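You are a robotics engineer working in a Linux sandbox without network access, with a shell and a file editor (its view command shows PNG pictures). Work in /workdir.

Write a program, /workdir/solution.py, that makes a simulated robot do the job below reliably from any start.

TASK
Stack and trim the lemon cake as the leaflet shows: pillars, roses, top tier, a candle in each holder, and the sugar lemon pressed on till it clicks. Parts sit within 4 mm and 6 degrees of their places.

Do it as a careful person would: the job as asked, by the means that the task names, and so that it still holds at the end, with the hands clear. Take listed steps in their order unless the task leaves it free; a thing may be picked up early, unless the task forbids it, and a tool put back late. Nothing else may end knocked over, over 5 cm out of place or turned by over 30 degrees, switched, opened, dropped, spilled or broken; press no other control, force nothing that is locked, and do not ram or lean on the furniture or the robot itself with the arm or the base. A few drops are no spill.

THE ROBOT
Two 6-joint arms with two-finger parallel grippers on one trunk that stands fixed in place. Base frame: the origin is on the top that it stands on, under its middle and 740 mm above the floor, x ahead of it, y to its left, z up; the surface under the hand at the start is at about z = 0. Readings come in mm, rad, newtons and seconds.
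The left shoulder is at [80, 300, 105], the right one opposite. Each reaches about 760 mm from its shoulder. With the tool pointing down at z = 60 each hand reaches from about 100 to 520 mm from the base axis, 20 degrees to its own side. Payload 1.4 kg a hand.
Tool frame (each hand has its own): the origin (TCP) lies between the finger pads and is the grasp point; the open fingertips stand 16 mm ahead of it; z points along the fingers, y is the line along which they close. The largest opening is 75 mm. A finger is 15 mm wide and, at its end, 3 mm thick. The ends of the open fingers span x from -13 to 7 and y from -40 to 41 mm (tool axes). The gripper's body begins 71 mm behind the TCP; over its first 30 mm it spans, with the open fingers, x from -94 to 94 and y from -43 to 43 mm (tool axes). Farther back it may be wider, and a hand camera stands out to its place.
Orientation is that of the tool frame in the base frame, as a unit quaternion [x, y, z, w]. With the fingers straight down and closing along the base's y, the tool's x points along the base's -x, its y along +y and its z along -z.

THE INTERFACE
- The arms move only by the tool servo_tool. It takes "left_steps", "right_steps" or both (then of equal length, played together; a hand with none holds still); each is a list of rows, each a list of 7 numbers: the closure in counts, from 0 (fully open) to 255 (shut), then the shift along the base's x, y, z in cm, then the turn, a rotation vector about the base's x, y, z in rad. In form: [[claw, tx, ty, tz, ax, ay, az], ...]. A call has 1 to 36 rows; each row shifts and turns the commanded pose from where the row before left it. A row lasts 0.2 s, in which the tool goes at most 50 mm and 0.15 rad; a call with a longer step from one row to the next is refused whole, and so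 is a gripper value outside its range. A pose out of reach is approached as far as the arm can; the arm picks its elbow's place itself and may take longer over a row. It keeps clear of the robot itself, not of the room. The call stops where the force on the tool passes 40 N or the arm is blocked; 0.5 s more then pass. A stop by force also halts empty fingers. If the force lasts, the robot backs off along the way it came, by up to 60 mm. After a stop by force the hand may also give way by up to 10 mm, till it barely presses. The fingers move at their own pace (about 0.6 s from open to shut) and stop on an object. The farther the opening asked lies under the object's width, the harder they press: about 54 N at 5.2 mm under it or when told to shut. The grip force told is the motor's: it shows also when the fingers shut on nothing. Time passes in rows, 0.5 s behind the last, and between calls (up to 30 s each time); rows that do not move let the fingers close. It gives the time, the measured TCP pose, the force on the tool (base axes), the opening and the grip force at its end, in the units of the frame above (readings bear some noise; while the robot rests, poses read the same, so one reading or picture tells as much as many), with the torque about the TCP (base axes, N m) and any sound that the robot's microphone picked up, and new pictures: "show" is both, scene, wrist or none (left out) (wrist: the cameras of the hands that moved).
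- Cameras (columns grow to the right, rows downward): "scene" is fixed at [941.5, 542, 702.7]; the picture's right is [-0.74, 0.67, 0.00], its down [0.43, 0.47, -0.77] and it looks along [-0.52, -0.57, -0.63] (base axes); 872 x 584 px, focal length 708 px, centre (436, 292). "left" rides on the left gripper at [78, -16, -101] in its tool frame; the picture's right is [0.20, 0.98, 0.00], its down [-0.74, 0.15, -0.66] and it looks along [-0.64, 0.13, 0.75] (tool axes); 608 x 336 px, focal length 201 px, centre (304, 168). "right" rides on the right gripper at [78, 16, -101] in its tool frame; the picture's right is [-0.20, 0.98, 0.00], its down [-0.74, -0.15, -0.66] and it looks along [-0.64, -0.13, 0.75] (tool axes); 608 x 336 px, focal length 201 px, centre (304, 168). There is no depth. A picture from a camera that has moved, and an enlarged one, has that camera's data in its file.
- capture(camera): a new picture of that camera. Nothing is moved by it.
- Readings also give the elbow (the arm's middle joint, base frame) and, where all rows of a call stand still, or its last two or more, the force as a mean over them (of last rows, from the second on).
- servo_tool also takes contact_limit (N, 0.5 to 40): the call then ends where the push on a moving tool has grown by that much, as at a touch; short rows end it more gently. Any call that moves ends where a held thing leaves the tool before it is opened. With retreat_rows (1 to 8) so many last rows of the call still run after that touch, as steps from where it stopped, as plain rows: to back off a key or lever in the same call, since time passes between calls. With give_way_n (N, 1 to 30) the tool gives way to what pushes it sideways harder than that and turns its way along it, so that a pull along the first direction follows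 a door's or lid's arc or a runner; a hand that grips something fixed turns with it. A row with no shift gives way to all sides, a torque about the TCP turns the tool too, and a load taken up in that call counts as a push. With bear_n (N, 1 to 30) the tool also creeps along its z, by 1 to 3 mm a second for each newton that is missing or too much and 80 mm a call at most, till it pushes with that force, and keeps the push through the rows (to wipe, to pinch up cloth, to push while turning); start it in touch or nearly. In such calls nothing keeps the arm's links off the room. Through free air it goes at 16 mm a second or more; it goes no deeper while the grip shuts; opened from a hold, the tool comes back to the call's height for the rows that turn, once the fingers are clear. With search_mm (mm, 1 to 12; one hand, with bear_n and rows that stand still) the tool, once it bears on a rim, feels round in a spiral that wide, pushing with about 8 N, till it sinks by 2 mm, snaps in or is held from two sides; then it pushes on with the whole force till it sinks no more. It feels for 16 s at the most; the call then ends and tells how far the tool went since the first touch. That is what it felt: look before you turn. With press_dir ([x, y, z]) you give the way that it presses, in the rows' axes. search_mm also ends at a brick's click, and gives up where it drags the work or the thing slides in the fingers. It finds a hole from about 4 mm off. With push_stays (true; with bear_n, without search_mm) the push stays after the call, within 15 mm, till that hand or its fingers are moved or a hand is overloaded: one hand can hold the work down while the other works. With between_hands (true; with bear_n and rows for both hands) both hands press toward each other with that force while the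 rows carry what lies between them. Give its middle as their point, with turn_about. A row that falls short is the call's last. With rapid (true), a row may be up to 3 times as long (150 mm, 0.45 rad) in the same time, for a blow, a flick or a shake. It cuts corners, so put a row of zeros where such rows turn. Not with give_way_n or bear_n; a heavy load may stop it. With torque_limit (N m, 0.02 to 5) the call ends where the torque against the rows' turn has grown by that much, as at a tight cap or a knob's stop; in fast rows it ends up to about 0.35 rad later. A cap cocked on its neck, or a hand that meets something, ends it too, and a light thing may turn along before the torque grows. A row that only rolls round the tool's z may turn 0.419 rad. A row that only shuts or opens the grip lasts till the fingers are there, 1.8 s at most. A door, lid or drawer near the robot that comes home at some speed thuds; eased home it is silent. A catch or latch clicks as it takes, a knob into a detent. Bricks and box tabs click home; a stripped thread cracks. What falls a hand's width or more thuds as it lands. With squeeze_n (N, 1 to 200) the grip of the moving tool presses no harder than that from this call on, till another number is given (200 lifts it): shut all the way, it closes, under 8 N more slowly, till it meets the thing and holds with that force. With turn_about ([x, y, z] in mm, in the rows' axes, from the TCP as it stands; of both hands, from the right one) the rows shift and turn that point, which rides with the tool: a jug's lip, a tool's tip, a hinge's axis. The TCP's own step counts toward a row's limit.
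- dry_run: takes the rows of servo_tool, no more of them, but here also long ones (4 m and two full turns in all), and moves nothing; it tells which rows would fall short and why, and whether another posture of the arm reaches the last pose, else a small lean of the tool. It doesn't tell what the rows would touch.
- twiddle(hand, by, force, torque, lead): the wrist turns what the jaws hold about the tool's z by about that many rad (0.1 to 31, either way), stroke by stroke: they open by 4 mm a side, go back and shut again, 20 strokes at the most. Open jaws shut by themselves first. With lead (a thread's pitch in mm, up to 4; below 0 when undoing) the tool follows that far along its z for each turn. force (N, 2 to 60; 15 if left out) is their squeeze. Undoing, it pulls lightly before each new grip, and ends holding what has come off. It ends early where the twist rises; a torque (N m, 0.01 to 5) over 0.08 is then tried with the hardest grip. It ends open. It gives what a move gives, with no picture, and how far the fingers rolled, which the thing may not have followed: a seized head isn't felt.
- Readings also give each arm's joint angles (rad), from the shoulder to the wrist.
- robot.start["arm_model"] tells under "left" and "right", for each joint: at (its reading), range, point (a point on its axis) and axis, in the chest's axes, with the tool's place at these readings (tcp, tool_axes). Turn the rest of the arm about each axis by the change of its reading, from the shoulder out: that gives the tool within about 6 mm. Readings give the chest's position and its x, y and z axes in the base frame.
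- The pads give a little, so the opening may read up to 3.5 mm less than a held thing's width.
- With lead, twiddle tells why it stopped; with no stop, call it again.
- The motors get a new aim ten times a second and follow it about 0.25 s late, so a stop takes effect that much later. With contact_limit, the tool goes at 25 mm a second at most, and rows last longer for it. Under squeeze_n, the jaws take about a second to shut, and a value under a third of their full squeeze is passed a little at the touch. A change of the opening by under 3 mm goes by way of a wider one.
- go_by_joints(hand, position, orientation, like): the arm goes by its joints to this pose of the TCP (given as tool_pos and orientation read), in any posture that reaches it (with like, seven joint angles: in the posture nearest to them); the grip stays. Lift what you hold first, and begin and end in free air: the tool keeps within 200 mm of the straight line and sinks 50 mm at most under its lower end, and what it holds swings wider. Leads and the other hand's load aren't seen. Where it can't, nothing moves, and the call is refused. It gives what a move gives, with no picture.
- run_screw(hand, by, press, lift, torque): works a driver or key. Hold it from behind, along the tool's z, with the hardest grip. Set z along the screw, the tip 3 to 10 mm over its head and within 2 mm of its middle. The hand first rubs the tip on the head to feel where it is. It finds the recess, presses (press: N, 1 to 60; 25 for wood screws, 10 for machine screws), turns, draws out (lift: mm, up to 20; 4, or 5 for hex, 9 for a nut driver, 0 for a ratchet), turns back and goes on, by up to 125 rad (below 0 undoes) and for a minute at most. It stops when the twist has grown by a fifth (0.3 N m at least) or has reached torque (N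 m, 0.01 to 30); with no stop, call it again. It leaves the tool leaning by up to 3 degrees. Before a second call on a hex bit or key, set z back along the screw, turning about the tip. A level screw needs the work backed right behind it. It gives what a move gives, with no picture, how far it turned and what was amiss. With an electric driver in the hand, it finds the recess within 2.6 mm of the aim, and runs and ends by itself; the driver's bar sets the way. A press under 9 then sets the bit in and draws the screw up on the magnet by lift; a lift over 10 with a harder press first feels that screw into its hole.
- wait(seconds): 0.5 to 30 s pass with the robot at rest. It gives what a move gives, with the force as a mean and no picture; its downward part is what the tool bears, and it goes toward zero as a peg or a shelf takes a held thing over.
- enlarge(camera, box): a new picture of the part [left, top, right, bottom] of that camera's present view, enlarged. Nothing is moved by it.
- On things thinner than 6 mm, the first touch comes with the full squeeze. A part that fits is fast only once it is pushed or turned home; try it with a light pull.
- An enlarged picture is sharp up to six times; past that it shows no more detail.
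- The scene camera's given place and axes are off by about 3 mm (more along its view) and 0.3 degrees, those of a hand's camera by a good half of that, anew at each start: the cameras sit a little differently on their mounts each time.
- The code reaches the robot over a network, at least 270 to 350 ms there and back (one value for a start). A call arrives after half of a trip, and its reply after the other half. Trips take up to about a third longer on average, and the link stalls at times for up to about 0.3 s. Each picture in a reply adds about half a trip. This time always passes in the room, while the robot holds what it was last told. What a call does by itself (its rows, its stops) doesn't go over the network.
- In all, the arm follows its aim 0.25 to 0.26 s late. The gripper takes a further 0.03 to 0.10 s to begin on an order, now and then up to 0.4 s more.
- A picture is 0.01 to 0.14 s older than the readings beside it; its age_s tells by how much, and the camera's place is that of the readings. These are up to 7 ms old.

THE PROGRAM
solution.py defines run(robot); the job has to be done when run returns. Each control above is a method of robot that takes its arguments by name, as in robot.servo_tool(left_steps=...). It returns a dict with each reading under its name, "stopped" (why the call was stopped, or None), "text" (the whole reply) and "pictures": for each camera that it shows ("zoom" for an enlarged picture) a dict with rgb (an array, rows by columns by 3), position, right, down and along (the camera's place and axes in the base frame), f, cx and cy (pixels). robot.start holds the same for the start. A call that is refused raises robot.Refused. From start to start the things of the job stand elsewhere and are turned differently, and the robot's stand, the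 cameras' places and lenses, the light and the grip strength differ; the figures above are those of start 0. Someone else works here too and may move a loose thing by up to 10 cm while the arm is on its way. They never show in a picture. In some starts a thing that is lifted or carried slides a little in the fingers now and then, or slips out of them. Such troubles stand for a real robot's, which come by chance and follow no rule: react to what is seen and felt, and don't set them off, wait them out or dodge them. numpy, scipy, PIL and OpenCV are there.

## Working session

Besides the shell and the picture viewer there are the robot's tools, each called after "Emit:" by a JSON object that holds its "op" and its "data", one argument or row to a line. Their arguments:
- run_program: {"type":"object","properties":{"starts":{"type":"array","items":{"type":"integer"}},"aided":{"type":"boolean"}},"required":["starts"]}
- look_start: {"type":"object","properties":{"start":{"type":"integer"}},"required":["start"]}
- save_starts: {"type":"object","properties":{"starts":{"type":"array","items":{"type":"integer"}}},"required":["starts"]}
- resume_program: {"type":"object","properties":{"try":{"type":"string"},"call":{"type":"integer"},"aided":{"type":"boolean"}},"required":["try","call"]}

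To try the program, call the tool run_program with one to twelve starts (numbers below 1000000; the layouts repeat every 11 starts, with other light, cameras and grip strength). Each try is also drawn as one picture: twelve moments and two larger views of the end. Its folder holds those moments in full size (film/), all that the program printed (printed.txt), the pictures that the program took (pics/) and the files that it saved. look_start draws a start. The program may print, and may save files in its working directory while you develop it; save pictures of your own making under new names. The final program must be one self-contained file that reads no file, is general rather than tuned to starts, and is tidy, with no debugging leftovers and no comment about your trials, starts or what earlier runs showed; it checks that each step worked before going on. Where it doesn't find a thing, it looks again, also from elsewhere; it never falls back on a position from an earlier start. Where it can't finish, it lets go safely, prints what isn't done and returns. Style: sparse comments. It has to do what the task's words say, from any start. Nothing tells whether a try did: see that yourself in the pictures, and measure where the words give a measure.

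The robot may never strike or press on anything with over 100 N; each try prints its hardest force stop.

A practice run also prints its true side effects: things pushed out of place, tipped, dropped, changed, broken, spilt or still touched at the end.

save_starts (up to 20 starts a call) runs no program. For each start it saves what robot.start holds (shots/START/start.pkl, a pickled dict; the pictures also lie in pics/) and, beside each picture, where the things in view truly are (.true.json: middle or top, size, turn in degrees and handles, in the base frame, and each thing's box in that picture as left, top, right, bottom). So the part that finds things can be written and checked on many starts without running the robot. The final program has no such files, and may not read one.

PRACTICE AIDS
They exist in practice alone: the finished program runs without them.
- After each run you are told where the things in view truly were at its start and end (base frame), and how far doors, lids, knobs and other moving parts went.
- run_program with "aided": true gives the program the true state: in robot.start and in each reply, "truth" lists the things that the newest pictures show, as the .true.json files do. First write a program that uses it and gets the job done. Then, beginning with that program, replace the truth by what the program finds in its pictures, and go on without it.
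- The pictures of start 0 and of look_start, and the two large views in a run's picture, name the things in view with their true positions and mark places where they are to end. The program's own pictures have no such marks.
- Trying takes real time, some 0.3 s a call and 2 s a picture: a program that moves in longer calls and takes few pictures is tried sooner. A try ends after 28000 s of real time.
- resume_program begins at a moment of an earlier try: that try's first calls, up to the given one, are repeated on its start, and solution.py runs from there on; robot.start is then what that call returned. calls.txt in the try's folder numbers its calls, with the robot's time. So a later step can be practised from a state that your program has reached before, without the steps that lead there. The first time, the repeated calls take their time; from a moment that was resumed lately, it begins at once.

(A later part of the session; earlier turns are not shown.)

```bash
cd /workdir; cat src/b_world.py
```

```text
# ---------------------------------------------------------------- pictures

HUES = {'yellow': (50, 10), 'wood': (31, 9), 'pink': (350, 26), 'teal': (162, 32), 'blue': (215, 24), 'green': (90, 30)}


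def likeness(colour, rgb):
    """How much pixels look like a colour, from 0 to 1."""
    hsv = cv2.cvtColor(np.float32(rgb).reshape(1, -1, 3) / 255, cv2.COLOR_RGB2HSV)[0].T.reshape((3,) + rgb.shape[:-1])
    if colour == 'white':
        return np.interp(hsv[1], [.2, .42, .7], [1, .25, .1]) * np.clip((hsv[2] - .15) / .2, 0, 1)
    middle, width = HUES[colour]
    off = (hsv[0] - middle + 180) % 360 - 180
    return np.exp(-(off / width) ** 4) * np.clip((hsv[1] - .15) / .12, 0, 1) * np.clip((hsv[2] - .04) / .08, 0, 1)


def project(picture, seen):
    """Pixels of points given in the camera's axes."""
    return picture['f'] * seen[..., :2] / np.maximum(seen[..., 2:], 1) + [picture['cx'] - .5, picture['cy'] - .5]


def sample(image, pixels):
    pixels = np.float32(pixels)
    return cv2.remap(image, pixels[..., 0], pixels[..., 1], cv2.INTER_LINEAR, borderMode=cv2.BORDER_REPLICATE)


def in_picture(picture, pixels, margin):
    return np.all((pixels > margin) & (pixels < np.array(picture['rgb'].shape[1::-1]) - margin - 1), axis=-1)


def outline(picture, piece, T):
    """Evenly spread points of a piece's outline, in the camera's axes, and their outward directions."""
    seen = apply(T, piece.points)
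    seen = seen[seen[:, 2] > 8]
    if len(seen) < 3:
        return None
    pixels = project(picture, seen)
    hull = cv2.convexHull(np.float32(pixels), returnPoints=False)[:, 0]
    after = np.roll(hull, -1)
    step = pixels[after] - pixels[hull]
    length = norm(step)
    ends = np.cumsum(length)
    spacing = np.clip(ends[-1] / 40, 3, 12)
    marks = np.arange(spacing / 2, min(ends[-1], 6e4), spacing)
    k = np.searchsorted(ends, marks)
    a, b = seen[hull[k]], seen[after[k]]
    t = (1 - (ends[k] - marks) / length[k])[:, None]
    t = t / b[:, 2:] / (t / b[:, 2:] + (1 - t) / a[:, 2:])
    return a + t * (b - a), step[k, ::-1] * [1, -1] / length[k, None], pixels.min(0), pixels.max(0)


def hidden_by(piece, T, seen):
    """Which of the points lie behind or inside a piece."""
    normals = piece.faces[:, :3] @ T[:3, :3].T
    offset = piece.faces[:, 3] - normals @ T[:3, 3]
    rate = seen @ normals.T
    cross = -offset / np.where(abs(rate) < 1e-9, 1e-9, rate)
    enter, leave = np.where(rate < 0, cross, 0).max(1), np.where(rate >= 0, cross, 9).min(1)
    return (enter < leave) & (enter < 1 - .2 / norm(seen))


def edge_profiles(picture, pixels, normals, colours, reach):
    """Per outline point, how well an edge of its colour fits at each step along its normal, and where exactly."""
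    image = cv2.GaussianBlur(np.float32(picture['rgb']), (0, 0), .8)
    steps = np.arange(-reach - 3, reach + 4.)
    line = pixels[:, None] + steps[:, None] * normals[:, None]
    rgb = sum(sample(image, line + k * normals[:, None, ::-1] * [1, -1]) for k in (-1, 0, 1)) / 3
    slope = norm(rgb[:, 4:-2] - rgb[:, 2:-4]) / 2
    before, after = np.roll(slope, 1, 1), np.roll(slope, -1, 1)
    peak = (slope >= before) & (slope > after) & in_picture(picture, line[:, 3:-3], 2)
    where = steps[3:-3] + np.clip((after - before) / (4 * slope - 2 * before - 2 * after + 1e-6), -.5, .5)
    fit = peak * slope ** 2 / (slope ** 2 + 20)
    for colour in set(colours):
        rows = colours == colour
        if colour == 'dark':
            light = rgb[rows].sum(-1) + 15
            fit[rows] *= np.clip(4 * (1 - light[:, :-6] / light[:, 6:]), 0, 1)
        else:
            like = likeness(colour, rgb[rows])
            fit[rows] *= like[:, :-6] * (1 - .7 * like[:, 6:])
    return fit, where


def best_shift(fit, A, rng):
    """The draw `a` of unit Gaussians whose outline shifts `A @ a` meet the most edges."""
    left, size, right = np.linalg.svd(A, full_matrices=False)
    keep = size > .3 * np.sqrt(len(A)) * min(1, size[0] / np.sqrt(len(A)) / 3)
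    B, reach = (left * size)[:, keep], fit.shape[1] // 2
    mean, spread = np.zeros(keep.sum()), 1.3 * np.eye(keep.sum())
    blur = max(1.2, norm(B).mean() / 4)
    gaps = np.subtract.outer(np.arange(fit.shape[1]), np.arange(fit.shape[1]))
    rows = np.arange(len(B)) * fit.shape[1]
    for stage in range(9):
        soft = np.minimum(fit @ np.exp(-.5 * (gaps / blur) ** 2), 1).ravel()
        draws = mean + rng.normal(size=(2500 if stage == 0 else 500, len(mean))) @ spread
        draws[0] = mean
        at = np.clip(np.rint(draws @ B.T).astype(int) + reach, 0, 2 * reach)
        score = soft[at + rows].mean(1) * 80 - .5 * (draws ** 2).sum(1)
        elite = draws[np.argsort(-score)[:40]]
        mean = elite[0]
        spread = (elite - elite.mean(0)) / np.sqrt(len(elite))
        spread = 1.2 * np.linalg.cholesky(spread.T @ spread + 1e-6 * np.eye(len(mean))).T
        blur = max(1.2, blur * .75)
    return mean @ right[keep]


# ---------------------------------------------------------------- the estimate

def six(shift, angle):
    return [shift] * 3 + [angle] * 3


ARM_DOUBT = [.004, .008, .008, .045, .015, .045] + [.018] * 4 + [.001]
WOBBLE = np.array(six(.7, .004))
WRIST_SHIFT = np.array([[255., 0, 0], [0, -166, 0], [0, -44, 0]])
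BACKLASH = .0023
GIVE = 1.


class World:
    """Where everything is: one Gaussian estimate, improved by the outlines in each picture."""

    def __init__(self, start):
        self.base = {h: np.array(start['arm_model'][h]['point'][0], float) * [1, 1, 0] for h in HANDS}
        doubts = self.doubts = {'scene': [3, 3, 7, .005, .005, .005], 'lean': six(1, .01)}
        doubts.update({name: [6, 6, .06] for name in ('cake', 'tray', 'block')}, tier=[1, 1, .01], lemon=[1, 1, .01])
        for h in HANDS:
            doubts.update({('arm', h): ARM_DOUBT, ('foot', h): [4, 4, 2, .007, .007, .001], ('wobble', h): WOBBLE,
                           ('mount', h): six(1.5, .003), ('held', h): six(1, .01)})
        ends = np.cumsum([len(d) for d in doubts.values()])
        self.at = {key: slice(end - len(d), end) for (key, d), end in zip(doubts.items(), ends)}
        self.x, self.P = np.zeros(ends[-1]), np.diag(np.concatenate(list(doubts.values())) ** 2)
        self.rng = np.random.default_rng(0)
        self.q, self.width, self.slack = {}, {}, {h: 0. for h in HANDS}
        self.held = {}
        self.leaflet = self.askew = None
        self.stock = {'pillar': [Slot('pillar', 'block', p, 30) for p in PILLAR_STOCK],
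                      'rose': [Slot('rose', 'tray', p, 18) for p in ROSE_STOCK],
                      'tier': [Slot('tier', 'block', TIER_STOCK, 12)],
                      'holder': [Slot('holder', 'tray', p, 18) for p in HOLDER_STOCK],
                      'candle': [Slot('candle', 'tray', p, 19) for p in CANDLE_STOCK],
                      'lemon': [Slot('lemon', 'block', LEMON_STOCK, 12)]}
        self.goal = {'pillar': [Slot('pillar', 'cake', p, 30) for p in PILLAR_HOLES],
                     'rose': [Slot('rose', 'cake', p, 18) for p in ROSE_HOLES],
                     'tier': [Slot('tier', 'cake', (66 + PILLAR_HEIGHT) * UP, TIER_PEG)],
                     'holder': [Slot('holder', 'tier', p, 18) for p in HOLDER_HOLES],
                     'candle': [Slot('candle', 'tier', p + CUP_FLOOR * UP, 13 - CUP_FLOOR) for p in HOLDER_HOLES],
                     'lemon': [Slot('lemon', 'tier', (TIER_TOP + POST_TOP) * UP, 11)]}
        for kind, below in (('tier', 'pillar'), ('holder', 'tier'), ('candle', 'holder'), ('lemon', 'tier')):
            for k, slot in enumerate(self.goal[kind]):
                slot.rests_on = self.goal[below][k:k + 1] if kind == 'candle' else self.goal[below]
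        self.read(start)

    def slots(self, kind=None):
        return [s for k in self.stock if kind in (None, k) for s in self.stock[k] + self.goal[k]]

    def home(self, kind):
        """The slot that the tier, or the lemon, is in."""
        return next((slot for slot in self.slots(kind) if slot.filled), self.stock[kind][0])

    def save(self):
        return self.x.copy(), self.P.copy()

    def restore(self, saved):
        self.x, self.P = saved[0].copy(), saved[1].copy()

    def reset(self, key, value, doubt):
        k = self.at[key]
        self.x[k], self.P[k], self.P[:, k] = value, 0, 0
        self.P[k, k] = np.diag(np.square(doubt))

    def loosen(self, key, doubt):
        self.P[self.at[key], self.at[key]] += np.diag(np.square(doubt))

    def unlearn(self, hand):
        """Doubts anew where the things, the scene camera and one arm are."""
        for key in ('scene', 'cake', 'tray', 'block', 'tier', *((part, hand) for part in ('arm', 'foot', 'wobble'))):
            self.loosen(key, np.multiply(self.doubts[key], .4))

    def loosen_grip(self, hand, amount):
        """Allows for a held part having slid or swung between the pads."""
        T = self.in_hand(hand)
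        slides = np.diag([1.5, .2, 1.5, .008, .05, .008]) * amount
        shifts, turns = slides[:, :3] + np.cross(slides[:, 3:], T[:3, 3] - 6 * UP), slides[:, 3:]
        root = np.c_[shifts @ T[:3, :3], turns @ T[:3, :3]]
        self.P[self.at['held', hand], self.at['held', hand]] += root.T @ root

    def read(self, reply):
        for h in HANDS:
            axes = Rotation.from_quat(reply[h + '_orientation']).as_matrix()
            q = backward(self.base[h], frame(reply[h + '_tool_pos'], axes))
            step = q - self.q.get(h, q)
            self.q[h], self.width[h] = q, reply[h + '_grip_width']
            self.slack[h] = np.clip(self.slack[h] + step[0] / BACKLASH, -1, 1)
            k, kept = self.at['wobble', h], np.exp(-norm(step) / .6)
            self.x[k] *= kept
            self.P[k] *= kept
            self.P[:, k] *= kept
            self.loosen(('wobble', h), WOBBLE * np.sqrt(1 - kept ** 2))

    def bent(self, hand, q, x):
        """The true joint angles for those that the motors read."""
        e = x[..., self.at['arm', hand]]
        true = q + e[..., :6]
        true[..., 1:5] += e[..., 6:10] * weight_arms(q)
        true[..., 0] -= (BACKLASH + e[..., 10]) * self.slack[hand]
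        return true

    def foot(self, hand, x):
        """Where the arm seems to stand: its readings are shifted so that the wrist's offsets hardly move the TCP."""
        wrist = x[..., self.at['arm', hand]][..., 3:6]
        return frame(self.base[hand] + wrist @ WRIST_SHIFT) @ nudge(x[..., self.at['foot', hand]])

    def tool(self, hand, x=None, q=None):
        """The true tool frame, now or at other motor readings."""
        x = self.x if x is None else x
        q = self.q[hand] if q is None else q
        return self.foot(hand, x) @ forward(np.zeros(3), self.bent(hand, q, x)) @ nudge(x[..., self.at['wobble', hand]])

    def joints(self, hand, T):
        """The motor readings at which the tool truly stands at T."""
        wobble = nudge(self.x[self.at['wobble', hand]])
        q = true = backward(np.zeros(3), inverse(self.foot(hand, self.x)) @ T @ inverse(wobble))
        for _ in range(3):
            q = q + true - self.bent(hand, q, self.x)
        slack = np.clip(self.slack[hand] + (q[..., 0] - self.q[hand][0]) / .0015, -1, 1)
        q[..., 0] += BACKLASH * (slack - self.slack[hand])
        return q

    def lens(self, hand, x=None):
        """A hand's camera in its tool frame."""
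        return camera_mount(hand) @ nudge((self.x if x is None else x)[..., self.at['mount', hand]])

    def camera(self, name, picture, x=None):
        x = self.x if x is None else x
        if name in HANDS:
            return self.tool(name, x) @ self.lens(name, x)
        axes = np.array([picture['right'], picture['down'], picture['along']]).T
        return frame(picture['position'], axes) @ nudge(x[..., self.at['scene']])

    def in_hand(self, hand, x=None):
        """The held part in the tool frame."""
        x = self.x if x is None else x
        return self.lens(hand, x) @ self.held[hand][1] @ nudge(x[..., self.at['held', hand]])

    def take(self, hand, kind, grip, doubt):
        self.held[hand] = kind, inverse(self.lens(hand)) @ grip
        self.reset(('held', hand), 0, doubt)

    def pose(self, thing, x=None):
        """The frame of a carrier, of the part in a slot, of a hand's fingers or of what it holds."""
        x = self.x if x is None else x
        if isinstance(thing, Slot):
            T = self.pose(thing.carrier, x) @ thing.local
            if thing is self.askew:
                return T @ nudge(x[..., self.at['lean']])
            return T @ planar(x[..., self.at[thing.kind]]) if thing.filled and thing.kind in self.at else T
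        if thing in ('tier', 'lemon'):
            return self.pose(self.home(thing), x)
        if thing in HANDS:
            return self.tool(thing, x)
        if thing == 'room':
            return frame(np.zeros(x.shape[:-1] + (3,)))
        if isinstance(thing, tuple):
            return self.tool(thing[1], x) @ self.in_hand(thing[1], x)
        return planar(x[..., self.at[thing]])

    def floor(self, point):
        """The height of the top that lies under a point."""
        tops = [box[1, 2] for name, box in BOARDS.items()
                if np.all(abs(apply(inverse(self.pose(name)), point[None]) - box.mean(0))[0, :2] < np.ptp(box, axis=0)[:2] / 2)]
        tops += [self.pose(key)[2, 3] + top for key, radius, top in (('cake', 88, 66), ('tier', 49, TIER_TOP))
                 if norm(self.pose(key)[:2, 3] - point[:2]) < radius and (key == 'cake' or self.home(key).filled)]
        return max(tops, default=0.)

    def belongs(self, thing, key):
        """Whether a thing is, or sticks in, the one called `key`."""
        if not isinstance(thing, Slot) or key in (thing, thing.kind):
            return thing == key or isinstance(thing, Slot)
        if thing.carrier == 'block' and thing.kind in self.at:
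            return False
        return thing.carrier == key or thing.carrier == 'tier' and self.belongs(self.home('tier'), key)

    def share(self, seen, key):
        """The share of a thing's outline that a picture showed, and how many of its points were in view."""
        found = np.array([seen[thing] for thing in seen if self.belongs(thing, key)] + [(0, 0)])
        return found[:, 0] @ found[:, 1] / max(1, found[:, 1].sum()), found[:, 1].sum()

    def arm_pieces(self, hand):
        """Rough hulls of an arm, for what it hides."""
        q, half = self.q[hand], self.width[hand] / 2
        joints = apply(frame(self.base[hand], turn(2, q[0])), np.array([SHOULDER, *links(q)[:3]]))
        ball = np.vstack([ring(45, 6, 22), ring(45, 6, -22), [(0, 0, 50), (0, 0, -50)]])
        hulls = [np.vstack([a + ball, b + ball]) for a, b in zip(joints, joints[1:])]
        finger = np.vstack([grid((back, 9), (half - 1, half + thick), [z])
                            for z, back, thick in ((18, -8, 5), (-40, -60, 20), (-66, -96, 27))])
        boxes = [finger, finger * [1, -1, 1], grid((-98, 12), (-60, 60), (-62, -170)),
                 grid((0, 108), (-35, 35), (-92, -132))]
        hulls += [apply(self.tool(hand), points) for points in boxes]
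        return [Piece(None, 1, points, points) for points in hulls]

    def things(self, camera=None):
        found = [(name, SHAPES[name]) for name in ('cake', 'tray', 'block')]
        found += [(slot, SHAPES[slot.kind]) for slot in self.slots() if slot.filled]
        found += [(('held', h), SHAPES[kind]) for h, (kind, _) in self.held.items() if camera in (h, 'scene')]
        if camera == 'scene':
            found.append(('room', self.arm_pieces('left') + self.arm_pieces('right')))
        if camera in HANDS:
            found.append((camera, finger_pieces(self.width[camera] + (GIVE if camera in self.held else 0))))
        return found

    def outlines(self, name, picture, x, things, clip=True):
        """The outline points that a camera should see, each with its thing and piece."""
        view = inverse(self.camera(name, picture, x))
        drawn = []
        for index, (thing, pieces) in enumerate(things):
            T = view @ self.pose(thing, x)
            for piece in pieces:
                line = outline(picture, piece, T)
                if line and (not clip or np.all(line[3] > 0) and np.all(line[2] < picture['rgb'].shape[1::-1])):
                    drawn.append((index, piece, T, line))
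        if not drawn:
            return None
        owner = np.concatenate([np.full(len(d[3][0]), k) for k, d in enumerate(drawn)])
        seen, normals = (np.vstack([d[3][k] for d in drawn]) for k in (0, 1))
        pixels = project(picture, seen)
        colours = np.array([d[1].colour or '' for d in drawn])[owner]
        keep = in_picture(picture, pixels, 3 if clip else -300) & (colours != '')
        inner = seen - np.c_[normals, np.zeros(len(seen))] * seen[:, 2:] / picture['f']
        for k, (_, piece, T, (_, _, low, high)) in enumerate(drawn):
            near = keep & (owner != k) & np.all((pixels > low - 2) & (pixels < high + 2), axis=1)
            if piece.faces is not None and near.any():
                flat = np.array([d[1].faces is None for d in drawn])[owner[near]]
                keep[near] = ~hidden_by(piece, T, np.where(flat[:, None], seen[near], (seen[near] + inner[near]) / 2))
        if keep.sum() < 12:
            return None
        owner = owner[keep]
        thing, slop, size = np.array([(d[0], d[1].slop, d[1].size) for d in drawn])[owner].T
        return dict(seen=seen[keep], pixels=pixels[keep], normals=normals[keep], colours=colours[keep], owner=owner,
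                    thing=thing.astype(int), slop=slop, size=size)

    def sensitivity(self, name, picture, x, root, things, lines):
        """How far each outline point moves along its normal for each column of `root`."""
        states = np.vstack([x, x + 1e-3 * root.T])
        views = inverse(self.camera(name, picture, states))
        seen, normals = lines['seen'], lines['normals']
        pull = picture['f'] * np.c_[normals, -(normals * seen[:, :2]).sum(1) / seen[:, 2]] / seen[:, 2:]
        A = np.zeros((len(seen), root.shape[1]))
        for index in np.unique(lines['thing']):
            rows = lines['thing'] == index
            T = views @ self.pose(things[index][0], states)
            change = (T[1:] - T[0]) @ inverse(T[0]) * 1e3
            A[rows] = np.einsum('ni,sij,nj->ns', pull[rows], change[:, :3], np.c_[seen[rows], np.ones(rows.sum())])
        return A

    def observe(self, name, picture, only=None, search=True):
        """Fits the outlines to a picture; tells for each thing the share of its outline found, and its size."""
        if name in HANDS:
            self.loosen(('wobble', name), six(.15, .001))
        things = self.things(name)
        doubt = np.sqrt(np.diag(self.P))
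        values, vectors = np.linalg.eigh(self.P / np.outer(doubt, doubt))
        root = doubt[:, None] * vectors * np.sqrt(np.maximum(values, 1e-12))
        a = np.zeros(len(self.x))
        for sweep in range(0 if search else 1, 4):
            x = self.x + root @ a
            lines = self.outlines(name, picture, x, things)
            if lines is None:
                return {}
            A = self.sensitivity(name, picture, x, root, things, lines)
            slop = np.hypot(.3, lines['slop'] * picture['f'] / lines['seen'][:, 2])
            reach = int(np.clip(4 * np.percentile(norm(A), 90), 8, 150)) if sweep == 0 else 10
            fit, where = edge_profiles(picture, lines['pixels'], lines['normals'], lines['colours'], reach)
            fit *= np.array([only is None or self.belongs(thing, only) for thing, _ in things])[lines['thing'], None]
            counts = np.bincount(lines['owner'])[lines['owner']]
            if sweep == 0:
                riding = np.array([isinstance(thing, tuple) for thing, _ in things])[lines['thing']]
                fingers = np.array([thing in HANDS for thing, _ in things])[lines['thing']]
                free = np.eye(len(a))
                for rows in (fingers, ~riding & ~fingers, riding):
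                    rows = np.flatnonzero(rows & (fit.max(1) > 0))
                    if len(rows) > 10:
                        rows = self.rng.permutation(rows)[:300]
                        ahead = np.rint(A[rows] @ a).astype(int)
                        moved = fit[rows[:, None], np.clip(np.arange(fit.shape[1]) + ahead[:, None], 0, 2 * reach)]
                        a = a + free @ best_shift(moved, A[rows] @ free, self.rng)
                        known = A[rows] @ free / np.sqrt(len(rows)) * 3
                        free = free @ np.linalg.inv(np.linalg.cholesky(np.eye(len(a)) + known.T @ known)).T
                continue
            swell = (lines['owner'][:, None] == np.unique(lines['owner'])) * .7 * slop[:, None]
            A = np.c_[A, swell]
            b = start = np.r_[a, np.zeros(swell.shape[1])]
            for width in ((4, 3, 2), (2, 1.5, 1), (1, 1))[sweep - 1]:
                gate = np.hypot(width, 1.5 * slop)
                match = fit * np.exp(-.5 * ((where - (A @ (b - start))[:, None]) / gate[:, None]) ** 2)
                best = match.argmax(1)
                rows = np.arange(len(best))
                target, found = where[rows, best] + A @ start, match[rows, best]
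                weight = found / (found + .25) * np.minimum(1, 8 / counts) / slop ** 2
                spread = np.linalg.inv(np.eye(len(b)) + A.T @ (weight[:, None] * A))
                b = spread @ A.T @ (weight * target)
            a = b[:len(a)]
        self.x = self.x + root @ a
        self.P = root @ spread[:len(a), :len(a)] @ root.T
        self.last = lines, things, target - A @ b, found, norm(a)  # dev
        return {things[k][0]: ((found[lines['thing'] == k] > .1).mean(), (lines['thing'] == k).sum())
                for k in np.unique(lines['thing'])}
```

```bash
cd /workdir; cat src/d_plan.py
```

```text
# ---------------------------------------------------------------- planning

class Kind:
    """How a kind of part is handled: grasped `height` above its seat, `depth` ahead of the TCP."""

    def __init__(self, width, height, depth, tip, squeeze):
        self.width, self.height, self.depth, self.tip, self.squeeze = width, height, depth, tip, squeeze

    def grip(self, pitch):
        """The part in the tool frame."""
        axes = aimed(0 * pitch, pitch)
        return inverse(frame(self.height * UP - self.depth * axes[..., 2], axes))


KINDS = {'pillar': Kind(21, 42, 4, -30, 30), 'rose': Kind(23.5, 12, 8, -18, 25), 'holder': Kind(16.5, 11.5, 9, -18, 25),
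         'candle': Kind(8, 48, 6, 0, 25), 'tier': Kind(14, TIER_TOP + 17, 6, -TIER_PEG, 200),
         'lemon': Kind(28, 19, 4, 0, 40)}
PITCHES = np.radians(np.arange(0, 81, 5))
HEADINGS = np.radians(np.arange(0, 360, 5))
PICK_GAP, DROP_GAP = 9, 6
UPPER_ARM_HALF = (12, 26), (11, 25)
LEAFLET_RIM = np.vstack([grid([210], np.arange(148.5, 0, -12), [0]), grid(np.arange(198, 0, -12), [148.5], [0])])


def box_gap(beyond):
    """The distance from a box, from how far a point lies beyond it along each axis."""
    return norm(np.maximum(beyond, 0)) + np.minimum(beyond.max(-1), 0)


def hand_points(hand, width, fine=True):
    """Points on the fingers, and on the gripper's body and camera, in the tool frame."""
    fingers = []
    for z in np.r_[np.arange(16, -30, -4 if fine else -15), np.arange(-30, -67, -7 if fine else -18)]:
        back, thick = np.interp(z, [-60, -40, 16], [-92, -56, -6]), np.interp(z, [-56, -10, 16], [23, 7.5, 3])
        xs = np.linspace(back, 7, int((7 - back) / ((5 if z > -30 else 12) if fine else 25)) + 2)
        ys = np.linspace(0, thick, int(thick / 6) + 2) + width / 2
        fingers += [grid(xs, np.outer([-1, 1], ys[[0, -1]]).ravel(), [z]), grid([7], np.outer([-1, 1], ys[1:-1]).ravel(), [z])]
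    cube = apply(camera_mount(hand), grid((-13, 0, 13), (-13, 0, 13), (-26, -13, 1)))
    body = [grid((-94, -45, 8), np.linspace(-45, 45, 11 if fine else 5), (-68, -88)), cube if fine else cube[::2],
            np.linspace([-15, 0, -104], cube.mean(0) + [0, 0, 6], 14 if fine else 6), ring(38, 8, -135) - [44, 0, 0]]
    return np.vstack([f.reshape(-1, 3) for f in fingers]), np.vstack(body)


def hand_hull(hand, width):
    points = np.vstack(hand_points(hand, width, False))
    return np.vstack([points[ConvexHull(points).vertices], points[::5]])


def part_points(kind):
    drums = [p.drum for p in SHAPES[kind] if hasattr(p, 'drum')]
    return np.vstack([ring(r, 16 if r > 30 else 4, z) for r, low, high in drums for z in (low, high)])


class Planner:
    """Chooses grasps and ways that keep the arms clear of everything on the table."""

    def __init__(self, world):
        self.world = world
        self.failures = []
        self.berth = {hand: 0 for hand in HANDS}

    def obstacles(self, without=None):
        """Upright drums (x, y, radius, top, broad) and boards, leaving out what the fingers are to grasp."""
        world, drums = self.world, []
        grasped = (without, world.askew) if without else ()
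        for thing, pieces in world.things():
            x, y, z = world.pose(thing)[:3, 3]
            sizes = [p.drum for p in pieces if hasattr(p, 'drum') and (thing not in grasped or p.drum[0] > 30)]
            drums += [(x, y, r, z + top, r > 30) for r, _, top in sizes
                      if not any(R >= r and T >= top and (R, T) != (r, top) for R, _, T in sizes)]
        boards = [(inverse(world.pose(name)), box) for name, box in BOARDS.items()]
        beyond = BOARDS['block'][0, 0] - 60
        boards.append((boards[1][0], np.array([[beyond - 300, -300, 0], [beyond, 300, 90]])))
        return np.array(drums, np.float32), boards

    @staticmethod
    def room(points, obstacles, allowance=0.):
        """The least distance of each set of points from the things; `allowance` is added over broad tops."""
        drums, boards = obstacles
        points = np.float32(points)
        x, y, z = np.moveaxis(points, -1, 0).copy()
        least = z.min(-1)
        low, high = np.array([x.min(), y.min(), z.min()]) - 40, np.array([x.max(), y.max()]) + 40

        def gap(aside, above):
            return (np.hypot(np.maximum(aside, 0), np.maximum(above, 0)) + np.minimum(np.maximum(aside, above), 0)).min(-1)
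        for cx, cy, radius, top, broad in drums:
            if top > low[2] and low[0] - radius < cx < high[0] + radius and low[1] - radius < cy < high[1] + radius:
                least = np.minimum(least, gap(np.hypot(x - cx, y - cy) - radius, z - top) + allowance * broad)
        for T, box in boards:
            if box[1, 2] > low[2]:
                u, v = (abs(T[k, 0] * x + T[k, 1] * y + T[k, 3] - box[:, k].mean()) - np.ptp(box[:, k]) / 2 for k in (0, 1))
                least = np.minimum(least, gap(np.maximum(u, v), z - box[1, 2]) + allowance)
        return least

    def leaflet_room(self, hand, tools, points):
        """The least distance of the arm, and of some points, from the leaflet; below 0 where they cut into it."""
        world = self.world
        q = backward(world.base[hand], tools)
        elbow, wrist, centre, _ = links(q)
        sheet = inverse(planar(world.leaflet) @ LEAFLET_AXES @ frame([0, LEAFLET_SIZE[1] / 2, 0]))
        swung = sheet @ frame(world.base[hand], turn(2, q[..., 0]))
        upper = apply(inverse(swung @ frame(SHOULDER, turn(1, q[..., 1]))), LEAFLET_RIM * [np.sign(world.base[hand][1]), 1, 1])
        along = np.clip(upper[..., 2], 0, UPPER_ARM + 20)
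        sides = [abs(upper[..., k]) - np.interp(along, (160, 200), half) for k, half in enumerate(UPPER_ARM_HALF)]
        least = (box_gap(np.stack([*sides, abs(upper[..., 2] - along)], -1)) - 14).min(-1)
        t, elbow = np.linspace(0, 1, 8)[:, None], elbow[..., None, :]
        bones = [elbow + .7 * t * (SHOULDER - elbow), elbow + t * (wrist[..., None, :] - elbow), centre[..., None, :]]
        half, radii = np.array([*LEAFLET_SIZE, 0]) / 2, [25] * 8 + [35] * 7 + [45] * 2
        least = np.minimum(least, (box_gap(abs(apply(swung, np.concatenate(bones, -2))) - half) - radii).min(-1))
        return np.minimum(least - self.berth[hand], box_gap(abs(apply(sheet, points) + 50 * UP) - half - 50 * UP).min(-1))

    @staticmethod
    def leaflet_cost(room):
        return np.maximum(0, 14 - room) ** 2 / 25 + np.maximum(0, 5 - room) ** 2 / 3

    def joint_cost(self, hand, q):
        """The cost of nearness to the joints' ends, both as the motors read and as the arm truly stands."""
        both = np.stack([q, backward(self.world.base[hand], self.world.tool(hand, q=q))])
        margin = np.minimum(both - JOINT_LOW, JOINT_HIGH - both).min(0)
        return np.where(margin.min(-1) < .04, np.inf, (np.maximum(0, 1 - margin / .22) ** 2).sum(-1) * 6)

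    def grasps(self, slot, grips, headings):
        """Tool frames on the part in a slot, for each grip and heading, with the fingertips kept above its floor."""
        tools = self.world.pose(slot) @ frame([0, 0, 0], turn(2, headings)) @ inverse(grips)[..., None, :, :]
        lowest = apply(tools, grid((-6, 7), (-10, 10), [16]))[..., 2].min(-1)
        return raised(tools, np.maximum(0, slot.floor + .7 - lowest))

    def stations(self, hand, slot, grips, headings, width, obstacles):
        """The cost of working at a slot, for each grip and heading."""
        world = self.world
        tools = raised(self.grasps(slot, grips, headings).reshape(-1, 1, 4, 4), np.array([0, .5, 1]) * (slot.depth + 6))
        q = world.joints(hand, tools)
        cost = self.joint_cost(hand, q).max(1) + .3 * (q[:, 0, 4:] ** 2).sum(1) + 200 * tools[:, 0, 2, 1] ** 2
        cost[(abs(tools[:, 0, 2, 1]) > .2) | (tools[:, 0, 2, 2] > 0)] = np.inf
        ok = np.isfinite(cost)
        if ok.any():
            fingers, body = (apply(tools[ok], p) for p in hand_points(hand, width))
            clear = np.minimum(self.room(fingers, obstacles, 7), self.room(body, obstacles) - 3).min(1)
            leaflet = self.leaflet_room(hand, tools[ok], apply(tools[ok], hand_hull(hand, width))).min(1)
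            cost[ok] += np.where((clear < 0) | (leaflet < -15), np.inf, np.maximum(0, 9 - clear) ** 2 / 4)
            cost[ok] += self.leaflet_cost(leaflet)
        return cost.reshape(len(grips), -1)

    def table(self, hand, slot, gap):
        kind = KINDS[slot.kind]
        cost = self.stations(hand, slot, kind.grip(PITCHES), HEADINGS, kind.width + gap, self.obstacles(slot))
        degrees = np.degrees(PITCHES)[:, None]
        for pitch in (failure[2] for failure in self.failures if failure[:2] == (hand, slot)):
            cost += 2 + 6 * np.exp(-((PITCHES[:, None] - pitch) / .15) ** 2)
        return cost + (np.maximum(0, degrees - 38) / 22) ** 2 + (np.maximum(0, 25 - degrees) / 12) ** 2

    def leg(self, source, target, picks, drops):
        """The cheapest (cost, pitch, heading at the source) for one carry, from the tables of its two ends."""
        if source.kind == 'tier':
            drops = np.tile(drops.reshape(len(PITCHES), 4, -1).min(1), 4)
        else:
            drops = drops.min(1, keepdims=True)
        total = picks + drops
        i, j = np.unravel_index(total.argmin(), total.shape)
        return total[i, j], PITCHES[i], HEADINGS[j]

    def route(self, sources, target, spare):
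        """The first carry (hand, source, slot, pitch, heading) of the best way to fill `target`.

        Where no direct carry is good, the part is set down in a spare slot and grasped anew from there.
        """
        tables = {}

        def best(hand, source, slot):
            for key in ((hand, source, PICK_GAP), (hand, slot, DROP_GAP)):
                if key not in tables:
                    tables[key] = self.table(*key)
            cost, pitch, heading = self.leg(source, slot, tables[hand, source, PICK_GAP], tables[hand, slot, DROP_GAP])
            return cost, hand, source, slot, pitch, heading

        def cheapest(starts, slot):
            return min((best(hand, source, slot) for hand in HANDS for source in starts), key=lambda leg: leg[0])
        choice = cheapest(sources, target)
        for via in spare:
            if choice[0] > 7:
                first = cheapest(sources, via)
                cost = first[0] + cheapest([via], target)[0] + 5
                if cost < choice[0]:
                    choice = (cost,) + first[1:]
        note('ROUTE', target.kind, choice[1], choice[0], np.degrees(choice[4]), *choice[2:4])  # dev
        if not np.isfinite(choice[0]):
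            raise Trouble(f'no way was found to bring the {target.kind} to its place')
        return choice[1:]

    def drop(self, hand, slot):
        """The cost of setting the held part into a slot, and the best turn about its own axis for that."""
        headings = np.radians(np.arange(0, 360, 90 if slot.kind == 'tier' else 1))
        width = KINDS[slot.kind].width + DROP_GAP
        costs = self.stations(hand, slot, self.world.in_hand(hand)[None], headings, width, self.obstacles())[0]
        return costs.min(), headings[costs.argmin()]

    def refuge(self, hand, slots):
        """The slot in which the held part is most easily set down, to be grasped anew."""
        failed = [failure[1] for failure in self.failures if failure[0] == hand]
        return min(slots, key=lambda slot: self.drop(hand, slot)[0] + 15 * failed.count(slot))

    def clearance(self, hand, q, width, obstacles, fine=False):
        """Distances from the things and from the leaflet, for motor readings q, with what the hand holds."""
        world = self.world
        tools = world.tool(hand, q=q)
        fingers, body = hand_points(hand, width, fine)
        if hand in world.held:
            fingers = np.vstack([fingers, apply(world.in_hand(hand), part_points(world.held[hand][0]))])
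        points = apply(tools, np.vstack([fingers, body]))
        return self.room(points, obstacles), self.leaflet_room(hand, tools, apply(tools, hand_hull(hand, width)))

    def lookout(self, hand, low, width, obstacles):
        """Motor readings well clear above the tool frame `low`, with a free straight way down to it."""
        world = self.world
        ahead = low[:3, 1] @ turn(2, np.pi / 2)
        options = grid((25, 40, 55, 70, 85), (-15, 0, 20, 45), (-.2, 0, .2, .4))
        tilts = Rotation.from_rotvec(-options[:, 2:] * low[:3, 1]).as_matrix()
        q = world.joints(hand, frame(low[:3, 3] + options[:, :1] * UP - options[:, 1:2] * ahead, tilts @ low[:3, :3]))
        start = world.joints(hand, low)
        t = np.linspace(.1, 1, 8)
        clear, leaflet = self.clearance(hand, start + t[:, None] * (q - start)[:, None], width, obstacles, True)
        cost = (np.maximum(0, 6 + 6 * t - clear) ** 2).max(1) / 2 + np.maximum(0, 28 - clear[:, -1]) ** 2 / 60
        cost += self.leaflet_cost(leaflet.min(1)) + self.joint_cost(hand, q) + abs(options) @ [.01, .015, 2]
        return q[cost.argmin()] if np.isfinite(cost.min()) else start

    def viewpoint(self, hand, point):
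        """Motor readings, well clear of everything, at which a hand's camera has a point in view."""
        world = self.world
        out = point - world.base[hand]
        options = grid(np.arange(-3, 4) * .25, np.arange(-2, 3) * .25, (-40, 0, 40, 80))
        heading, pitch = np.arctan2(out[1], out[0]) + options[:, 0], .35 + options[:, 1]
        axes, sight = aimed(heading, pitch), aimed(heading, pitch + .35)[..., 2]
        q = world.joints(hand, frame(point - (280 + options[:, 2:]) * sight - axes @ camera_mount(hand)[:3, 3], axes))
        clear, leaflet = self.clearance(hand, q, 40, self.obstacles())
        cost = self.joint_cost(hand, q) + np.maximum(0, 50 - np.minimum(clear, leaflet)) / 5 + abs(options) @ [1, 2, .01]
        return q[cost.argmin()]

    def resting_place(self, hand):
        """A tool frame at which the held part lies low on a free spot of the table."""
        world, kind = self.world, self.world.held[hand][0]
        reach, heading, pitch = grid((190, 230, 270, 310), np.arange(-4, 5) * .2, np.arange(-4, 14) * .1).T
        tools = frame(world.base[hand] + reach[:, None] * turn(2, heading)[..., 0], aimed(heading, pitch))
        part = apply(world.in_hand(hand), part_points(kind))
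        tools = raised(tools, 1 - apply(tools, np.vstack([part, hand_hull(hand, world.width[hand])]))[..., 2].min(1))
        clear, leaflet = self.clearance(hand, world.joints(hand, raised(tools, 20)), 75, self.obstacles())
        cost = self.joint_cost(hand, world.joints(hand, tools)) + apply(tools, part)[..., 2].mean(1) / 3 + abs(heading)
        return tools[(cost + np.maximum(0, 16 - clear) * 3 + self.leaflet_cost(leaflet - 25)).argmin()]

    def way(self, hand, goal, width):
        """Motor readings to pass through on the way to `goal`, and how much room that way lacks."""
        world, obstacles = self.world, self.obstacles()
        start = world.q[hand]
        t = np.linspace(0, 1, 28)
        blend = np.array([np.interp(t, [0, .3, .7, 1], row) for row in np.eye(4)]).T
        ends = self.clearance(hand, np.array([start, goal]), width, obstacles)
        wanted = [np.minimum(want, np.minimum(end[0] + 80 * t, end[1] + 80 * (1 - t)) - 1)
                  for end, want in zip(ends, (25, 20))]
        mean, count = start + np.outer([.3, .7], goal - start), 1
        spread = wide = np.tile([.15, .25, .25, .3, .2, .2], (2, 1))
        for stage in range(19):
            vias = np.clip(mean + spread * world.rng.normal(size=(count, 2, 6)), JOINT_LOW + .05, JOINT_HIGH - .05)
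            vias[0] = mean
            corners = np.concatenate([np.tile(start, (count, 1, 1)), vias, np.tile(goal, (count, 1, 1))], 1)
            found = self.clearance(hand, blend @ corners, width, obstacles)
            lack = np.maximum(0, np.maximum(wanted[0] - found[0], wanted[1] - found[1]))
            length = norm(np.diff(corners, axis=1) * [1, 1, 1, .6, .4, .3]).sum(1)
            order = np.argsort(lack.max(1) + lack.mean(1) + 6 * length)
            mean, worst, count = vias[order[0]], lack[order[0]].max(), 60
            if stage % 6:
                spread = .3 * spread + .7 * np.sqrt(((vias[order[:8]] - mean) ** 2).mean(0))
            elif worst < 3 + stage / 2:
                break
            else:
                spread = wide
        return [*mean, goal], worst
```

```bash
cd /workdir; cat src/e_arm.py
```

```text
# ---------------------------------------------------------------- moving

PLAY = np.array([2.4, 5.2, 4.8, 4.4, 4.2, 2.8]) / 1000
AIM_LOW, AIM_HIGH = JOINT_LOW - [0, 1, .1, -.012, -.008, -.008], JOINT_HIGH - [0, 0, 0, .012, .008, .008]
PARKED = {'left': np.array([.75, .05, 1.45, 1.2, 0, 0]), 'right': np.array([-.75, .05, 1.45, 1.2, 0, 0])}
FAST, STEADY, SLOW = 32., 12., 5.


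class Arm:
    """Moves one arm by its joints, allowing for their sag and for the play that friction gives them."""

    def __init__(self, robot, world, hand):
        self.robot, self.world, self.hand = robot, world, hand
        self.aim = forward(world.base[hand], world.q[hand])
        self.sag = np.zeros(6)
        self.opening = world.width[hand]
        self.clicked = self.leaning = self.adrift = False
        self.reply = robot.start

    def send(self, rows, **options):
        world, hand = self.world, self.hand
        claw = float(np.clip(255 * (1 - self.opening / 75), 0, 255))
        steps = [[claw, *map(float, row)] for row in rows]
        adrift, self.adrift = self.adrift, True
        reply = self.reply = self.robot.servo_tool(**{hand + '_steps': steps}, **options)
        world.read(reply)
        self.clicked |= bool(re.search('heard:.*(snap|click)', reply['text']))
        self.leaning = 'leant on' in reply['text']
        done = not reply['stopped'] and 'out of reach' not in reply['text']
        self.adrift = adrift or not done
        if hand in world.held and self.opening == 0 and world.width[hand] < .4 * KINDS[world.held[hand][0]].width:
            raise Trouble(f'the {world.held.pop(hand)[0]} slipped out of the fingers')
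        return done

    def command(self, q):
        """The tool frame to ask for so that the motors come to read q."""
        return forward(self.world.base[self.hand], np.clip(q + self.sag, AIM_LOW, AIM_HIGH))

    def anchor(self):
        """Sets the commanded pose to where the arm stands, as a call that was cut short leaves it unknown."""
        self.aim = self.command(self.world.q[self.hand])
        try:
            self.world.read(self.robot.go_by_joints(
                hand=self.hand, position=self.aim[:3, 3].tolist(), like=list(map(float, self.reply[self.hand + '_joint angles'])),
                orientation=Rotation.from_matrix(self.aim[:3, :3]).as_quat().tolist()))
            self.adrift = False
        except self.robot.Refused:
            note('REPLY anchor refused')  # dev
            self.sag = np.zeros(6)
            self.aim = self.command(self.world.q[self.hand])

    def grip(self, opening, **options):
        self.opening = opening
        self.send([np.zeros(6)], **options)

    def move(self, path, speed, learn=1.):
        """Goes through motor readings at `speed` mm a row; `learn` is how much of the miss counts as sag."""
        if self.adrift:
            self.anchor()
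        corners = np.array([self.world.q[self.hand], *path])
        dense = np.vstack([corners[:1]] + [np.linspace(a, b, 13)[1:] for a, b in zip(corners, corners[1:])])
        T = forward(self.world.base[self.hand], dense)
        turns = norm(rotvec(T[1:, :3, :3] @ np.swapaxes(T[:-1, :3, :3], 1, 2)))
        length = np.r_[0, np.cumsum(np.maximum(norm(np.diff(T[:, :3, 3], axis=0)), 300 * turns) + 1e-6)]
        count = int(length[-1] / speed) + 1
        pace = np.ones(count) if count < 3 else np.r_[.4, np.ones(count - 1), .6, .25]
        marks = np.cumsum(pace) / pace.sum() * length[-1]
        rows, before, side = [], corners[0], 0
        for q in np.array([np.interp(marks, length, column) for column in dense.T]).T:
            side, before = np.clip(side + (q - before) / .005, -1, 1), q
            aim = self.command(q + PLAY * side)
            row = np.r_[(aim - self.aim)[:3, 3] / 10, rotvec(aim[:3, :3] @ self.aim[:3, :3].T)]
            parts = int(max(norm(row[:3]) / 4.9, norm(row[3:]) / .145)) + 1
            rows, self.aim = rows + [row / parts] * parts, aim
        if not all(self.send(rows[k:k + 36]) for k in range(0, len(rows), 36)):
            return False
        self.sag = np.clip(self.sag + learn * (corners[-1] - self.world.q[self.hand]), -.1, .1)
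        return True

    def miss(self, T, point=np.zeros(3)):
        """How far a point of the tool stands from where it would with the tool at T."""
        return (apply(self.world.tool(self.hand), point[None]) - apply(T, point[None]))[0]

    def settle(self, T, within, point=np.zeros(3), tries=4, speed=STEADY):
        for _ in range(tries):
            if norm(self.miss(T, point) * [1, 1, .7]) < within:
                break
            if not self.move([self.world.joints(self.hand, T)], speed, .4):
                break
        return norm(self.miss(T, point))

    def straight(self, T, speed, learn):
        """Goes to T along a straight line."""
        now = self.world.tool(self.hand)
        t = np.linspace(0, 1, 5)[1:, None]
        turns = Rotation.from_rotvec(t * rotvec(T[:3, :3] @ now[:3, :3].T)).as_matrix()
        line = frame(now[:3, 3] + t * (T - now)[:3, 3], turns @ now[:3, :3])
        return self.move(self.world.joints(self.hand, line), speed, learn)
```

```bash
cd /workdir; cat src/f_sight.py
```

```text
# ---------------------------------------------------------------- looking

class Sight:
    """Takes the pictures that keep the estimate right."""

    def __init__(self, robot, world):
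        self.robot, self.world = robot, world
        self.wide = dict(robot.start['pictures'])
        self.leaflet_fit = 0
        self.earlier = []

    def capture(self, name):
        self.wide[name] = self.robot.capture(camera=name)['pictures'][name]
        if name == 'scene':
            self.earlier = self.earlier[:1] + self.earlier[1:][-30:] + [self.wide[name]['rgb']]
        return self.wide[name]

    def zoom(self, name, points, most):
        pixels = project(self.wide[name], apply(inverse(self.world.camera(name, self.wide[name])), points))
        return self.robot.enlarge(camera=name, box=zoom_box(self.wide[name], pixels, most))['pictures']['zoom']

    def extent(self, key):
        if key in BOARDS:
            return apply(self.world.pose(key), grid(*(BOARDS[key] + [[-15, -15, 0], [15, 15, 50]]).T))
        radius, height = {'cake': (115, 130), 'tier': (75, 85), 'lemon': (60, 40)}[key]
        return apply(self.world.pose(key), np.vstack([ring(radius, 8, 0), ring(radius / 2, 8, height)]))

    def follow_leaflet(self, picture):
        place, fit = find_leaflet(self.world, picture, self.world.leaflet)
        if fit < .85 * self.leaflet_fit:
            place, fit = find_leaflet(self.world, picture)
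        note('leaflet', place, fit)  # dev
        if fit > .85 * self.leaflet_fit:
            self.world.leaflet, self.leaflet_fit = place, max(fit, self.leaflet_fit)

    def sweep(self, name, picture, key, span):
        turns = np.radians(np.arange(-40, 41, 10)) if key in BOARDS else [0]
        sweep_place(self.world, name, picture, key, span, 10, turns)

    def pin_down(self, name, key):
        """Refines a roughly known place in an enlarged picture; tells whether the thing is there."""
        world = self.world
        most, step = {'cake': (90, 4), 'tier': (45, 3), 'lemon': (0, 1)}.get(key, (10, 2))
        picture = self.zoom(name, self.extent(key), 5)
        sweep_place(world, name, picture, key, 15, 3, np.radians(np.arange(-most, most + 1, step)))
        sweep_place(world, name, picture, key, 3, 1, np.radians(np.arange(-2, 3)) if most else [0])
        world.reset(key, world.x[world.at[key]].copy(), [30, 30, .3 if most else .01])
        share, amount = world.share(world.observe(name, picture, key, False), key)
        note('pin', name, key, share, amount, world.x[world.at[key]])  # dev
        return share > .6 and amount > 25

    def find(self, name, key):
        """Searches a camera's view for a thing that may have been moved; tells whether it was found."""
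        saved = self.world.save()
        self.sweep(name, self.capture(name), key, 130)
        if self.pin_down(name, key):
            return True
        self.world.restore(saved)
        return False

    def moved(self):
        """The loose things that the scene camera does not see where they should be."""
        world, picture = self.world, self.capture('scene')
        self.follow_leaflet(picture)
        saved = world.save()
        seen = world.observe('scene', picture, search=False)
        world.restore(saved)
        keys = ['cake', 'tray', 'block'] + [kind for kind in ('tier', 'lemon') if world.stock[kind][0].filled]
        shares = {key: world.share(seen, key) for key in keys}
        note('check', ' '.join('%s %.2f/%d' % (key, *v) for key, v in shares.items()))  # dev
        return [key for key, (share, amount) in shares.items() if share < .55 and amount > 10]

    def look(self, hand, slot, radius=45):
        """Improves the estimate from a hand's view of a slot; tells whether the part that it holds has slid."""
        world, T = self.world, self.world.pose(slot)
        around = ring(95 if slot.kind == 'tier' else radius, 8, -PILLAR_HEIGHT if slot in world.goal['tier'] else 0)
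        points = [apply(T, np.vstack([around, (KINDS[slot.kind].height + 10) * UP])),
                  apply(world.tool(hand), grid([7], (-22, 22), (16, -10)))]
        picture = self.zoom(hand, np.vstack(points), 3.2)
        key = slot.kind if slot.filled and slot.kind in world.at and slot is not world.askew else slot.carrier
        key = 'cake' if world.belongs(slot, 'cake') else key
        saved = world.save()
        for astray, shifted in ((0, 0), (4, 0), (3, 4)):
            world.restore(saved)
            world.loosen(('wobble', hand), six(astray, .003 * astray))
            if key in world.at:
                world.loosen(key, np.array([1, 1, .01]) * shifted)
            prior = world.save()
            seen = world.observe(hand, picture)
            share, amount = world.share(seen, key)
            note('look', hand, share, amount, *world.share(seen, ('held', hand)), *world.share(seen, slot))  # dev
            if share > .6 or amount < 25:
                return hand in world.held and self.slid(hand, slot, picture, prior, world.share(seen, ('held', hand)))
        world.restore(saved)
        raise Trouble(f'the place of the {slot.kind} is not seen where it should be')

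    def slid(self, hand, slot, picture, prior, found):
        """Tries whether a picture fits better if the held part has slid in the fingers."""
        world, kind = self.world, KINDS[slot.kind]

        def axis():
            return apply(inverse(world.lens(hand)) @ world.in_hand(hand), np.outer([kind.tip, kind.height], UP))
        steady, before = world.save(), axis()
        for amount in (2, 6) if found[0] < .5 else (2,):
            world.restore(prior)
            world.loosen_grip(hand, amount)
            share, count = world.share(world.observe(hand, picture), ('held', hand))
            shift = (norm(np.cross(before, axis())) / norm(before)).max()
            note('grip', *found, share, count, shift)  # dev
            if share > .55 and share * count > max(10, 1.03 * found[0] * found[1] + 3) and shift > 1:
                note('SLID', axis() - before)  # dev
                self.look_across(hand, slot)
                return norm(axis() - before).max() > 3
        world.restore(steady)
        if found[0] < .35 and found[1] > 40:
            raise Trouble(f'the {slot.kind} is not seen in the fingers')
        return False

    def look_across(self, hand, slot, doubt=1.):
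        """Adds the scene camera's view of a held part, which tells how far that is from the hand's camera."""
        world, held = self.world, ('held', hand)
        points = [apply(world.pose(held), part_points(slot.kind)), apply(world.pose(slot), ring(45, 8, -20))]
        picture = self.zoom('scene', np.vstack(points), 6)
        saved = world.save()
        before = world.pose(held)  # dev
        world.loosen_grip(hand, doubt)
        seen = world.observe('scene', picture)
        share, amount = world.share(seen, held)
        note('ACROSS', share, amount, (world.pose(held) - before) @ [0, 0, KINDS[slot.kind].tip, 1])  # dev
        if share < .55 or amount < 12:
            world.restore(saved)

    def fit_alone(self, name, picture, slot, doubt):
        """Lets the part in a slot leave its seat to fit a picture; tells the share found and how much is in view."""
        self.world.askew = slot
        self.world.reset('lean', 0, doubt)
        return self.world.share(self.world.observe(name, picture, slot), slot)

    def astray(self, name, slots):
        """Those of some filled slots on the cake whose parts a camera does not see sitting home."""
        world, bad = self.world, []
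        points = [apply(world.pose(slot), part_points(slot.kind)) for slot in slots]
        picture = self.zoom(name, np.vstack([*points, self.extent('cake')]), 6)
        saved = world.save()
        world.loosen('cake', [1, 1, .01])
        world.observe(name, picture)
        fitted = world.save()
        for slot in slots:
            share, amount = self.fit_alone(name, picture, slot, [.5, .5, 5, .04, .04, .001])
            lean = world.x[world.at['lean']]
            note('INSPECT', slot, name, share, amount, lean[:3], np.degrees(lean[3:5]))  # dev
            if amount >= 25 and (share < .3 or lean[2] > 3.2 or norm(lean[3:5]) > .14):
                bad.append(slot)
            world.askew = None
            world.restore(fitted)
        world.restore(saved)
        return bad

    def strangers(self, name, kind, age):
        """Points at which a camera sees the colour of a kind where nothing is known to have it, nor had `age` looks ago."""
        world, picture = self.world, self.capture(name)
        main = max(SHAPES[kind], key=lambda piece: piece.size ** 2 * np.ptp(piece.points[:, 2]))
        rgb = cv2.GaussianBlur(np.float32(picture['rgb']), (0, 0), .8)
        odd = likeness(main.colour, rgb) > .4
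        if name == 'scene':
            for before in self.earlier[:1] + self.earlier[:-age - 1][-3:]:
                before = cv2.GaussianBlur(np.float32(before), (0, 0), .8)
                odd &= norm(rgb - before * np.median(rgb / (before + 1), axis=(0, 1))) > 22
        odd, camera = np.uint8(odd), world.camera(name, picture)
        for thing, pieces in world.things(name):
            for piece in pieces:
                line = outline(picture, piece, inverse(camera) @ world.pose(thing))
                if line and len(line[0]) and piece.colour in (main.colour, None):
                    cv2.fillConvexPoly(odd, np.int32(project(picture, line[0]) + 3 * line[1]), 0)
        _, _, sizes, middles = cv2.connectedComponentsWithStats(cv2.morphologyEx(odd, cv2.MORPH_CLOSE, np.ones((3, 3))))
        points = []
        for k in 1 + np.argsort(-sizes[1:, 4])[:12]:
            ray = camera[:3, :3] @ np.r_[(middles[k] - (picture['cx'], picture['cy'])) / picture['f'], 1]
            line = camera[:3, 3] + np.outer((np.arange(200, 0, -2) - camera[2, 3]) / min(ray[2], -.01), ray)
            point = next(p for p in line if p[2] - min(main.size, 25) <= world.floor(p))
            if sizes[k, 4] > 25 and 100 < point[0] < 700 and abs(point[1]) < 650:
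                points.append(point)
        return points[:3]

    def find_loose(self, name, kind, poses):
        """Tries a part at some rough poses, and adds the one that fits, if any, to the stock."""
        world, saved = self.world, self.world.save()
        picture = self.zoom(name, np.vstack([apply(T, 1.6 * part_points(kind)) for T, _, _ in poses]), 6)
        best = 0, None, saved
        for T, depth, floor in poses:
            slot = Slot(kind, 'room', T[:3, 3], depth, T[:3, :3], floor)
            world.stock[kind].append(slot)
            share, amount = self.fit_alone(name, picture, slot, [3, 3, 3, .13, .13, .13 * (kind == 'tier') + .001])
            world.stock[kind].remove(slot)
            if share > .55 and amount > 25 and share > best[0]:
                best = share, slot, world.save()
            world.restore(saved)
        world.restore(best[2])
        world.askew = best[1]
        note('STRAY', name, kind, best[0], *([world.pose(best[1])[:3, 3], world.pose(best[1])[:3, 2]] if best[1] else []))  # dev
        if best[1]:
            world.stock[kind].append(best[1])
        return best[1] is not None

    def search(self, name, kind, age):
        """Searches a camera's view for a part that lies loose."""
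        shape = np.vstack([piece.points for piece in SHAPES[kind]])
        middle = [0, 0, np.clip(np.median(shape[:, 2]), 5, 32)]
        attitudes = [turn(2, heading) @ turn(1, tilt) for tilt in KINDS[kind].rests for heading in
                     np.arange(0, 2 * np.pi if tilt else np.pi / 2, .3)]
        for point in self.strangers(name, kind, age):
            floor = self.world.floor(point)
            poses = [frame([*(point - R @ middle)[:2], floor - (part_points(kind) @ R[2]).min() - KINDS[kind].tip * (kind == 'tier')], R)
                     for R in attitudes]
            if self.find_loose(name, kind, [(T, 12, floor) for T in poses]):
                return True
        return False
```

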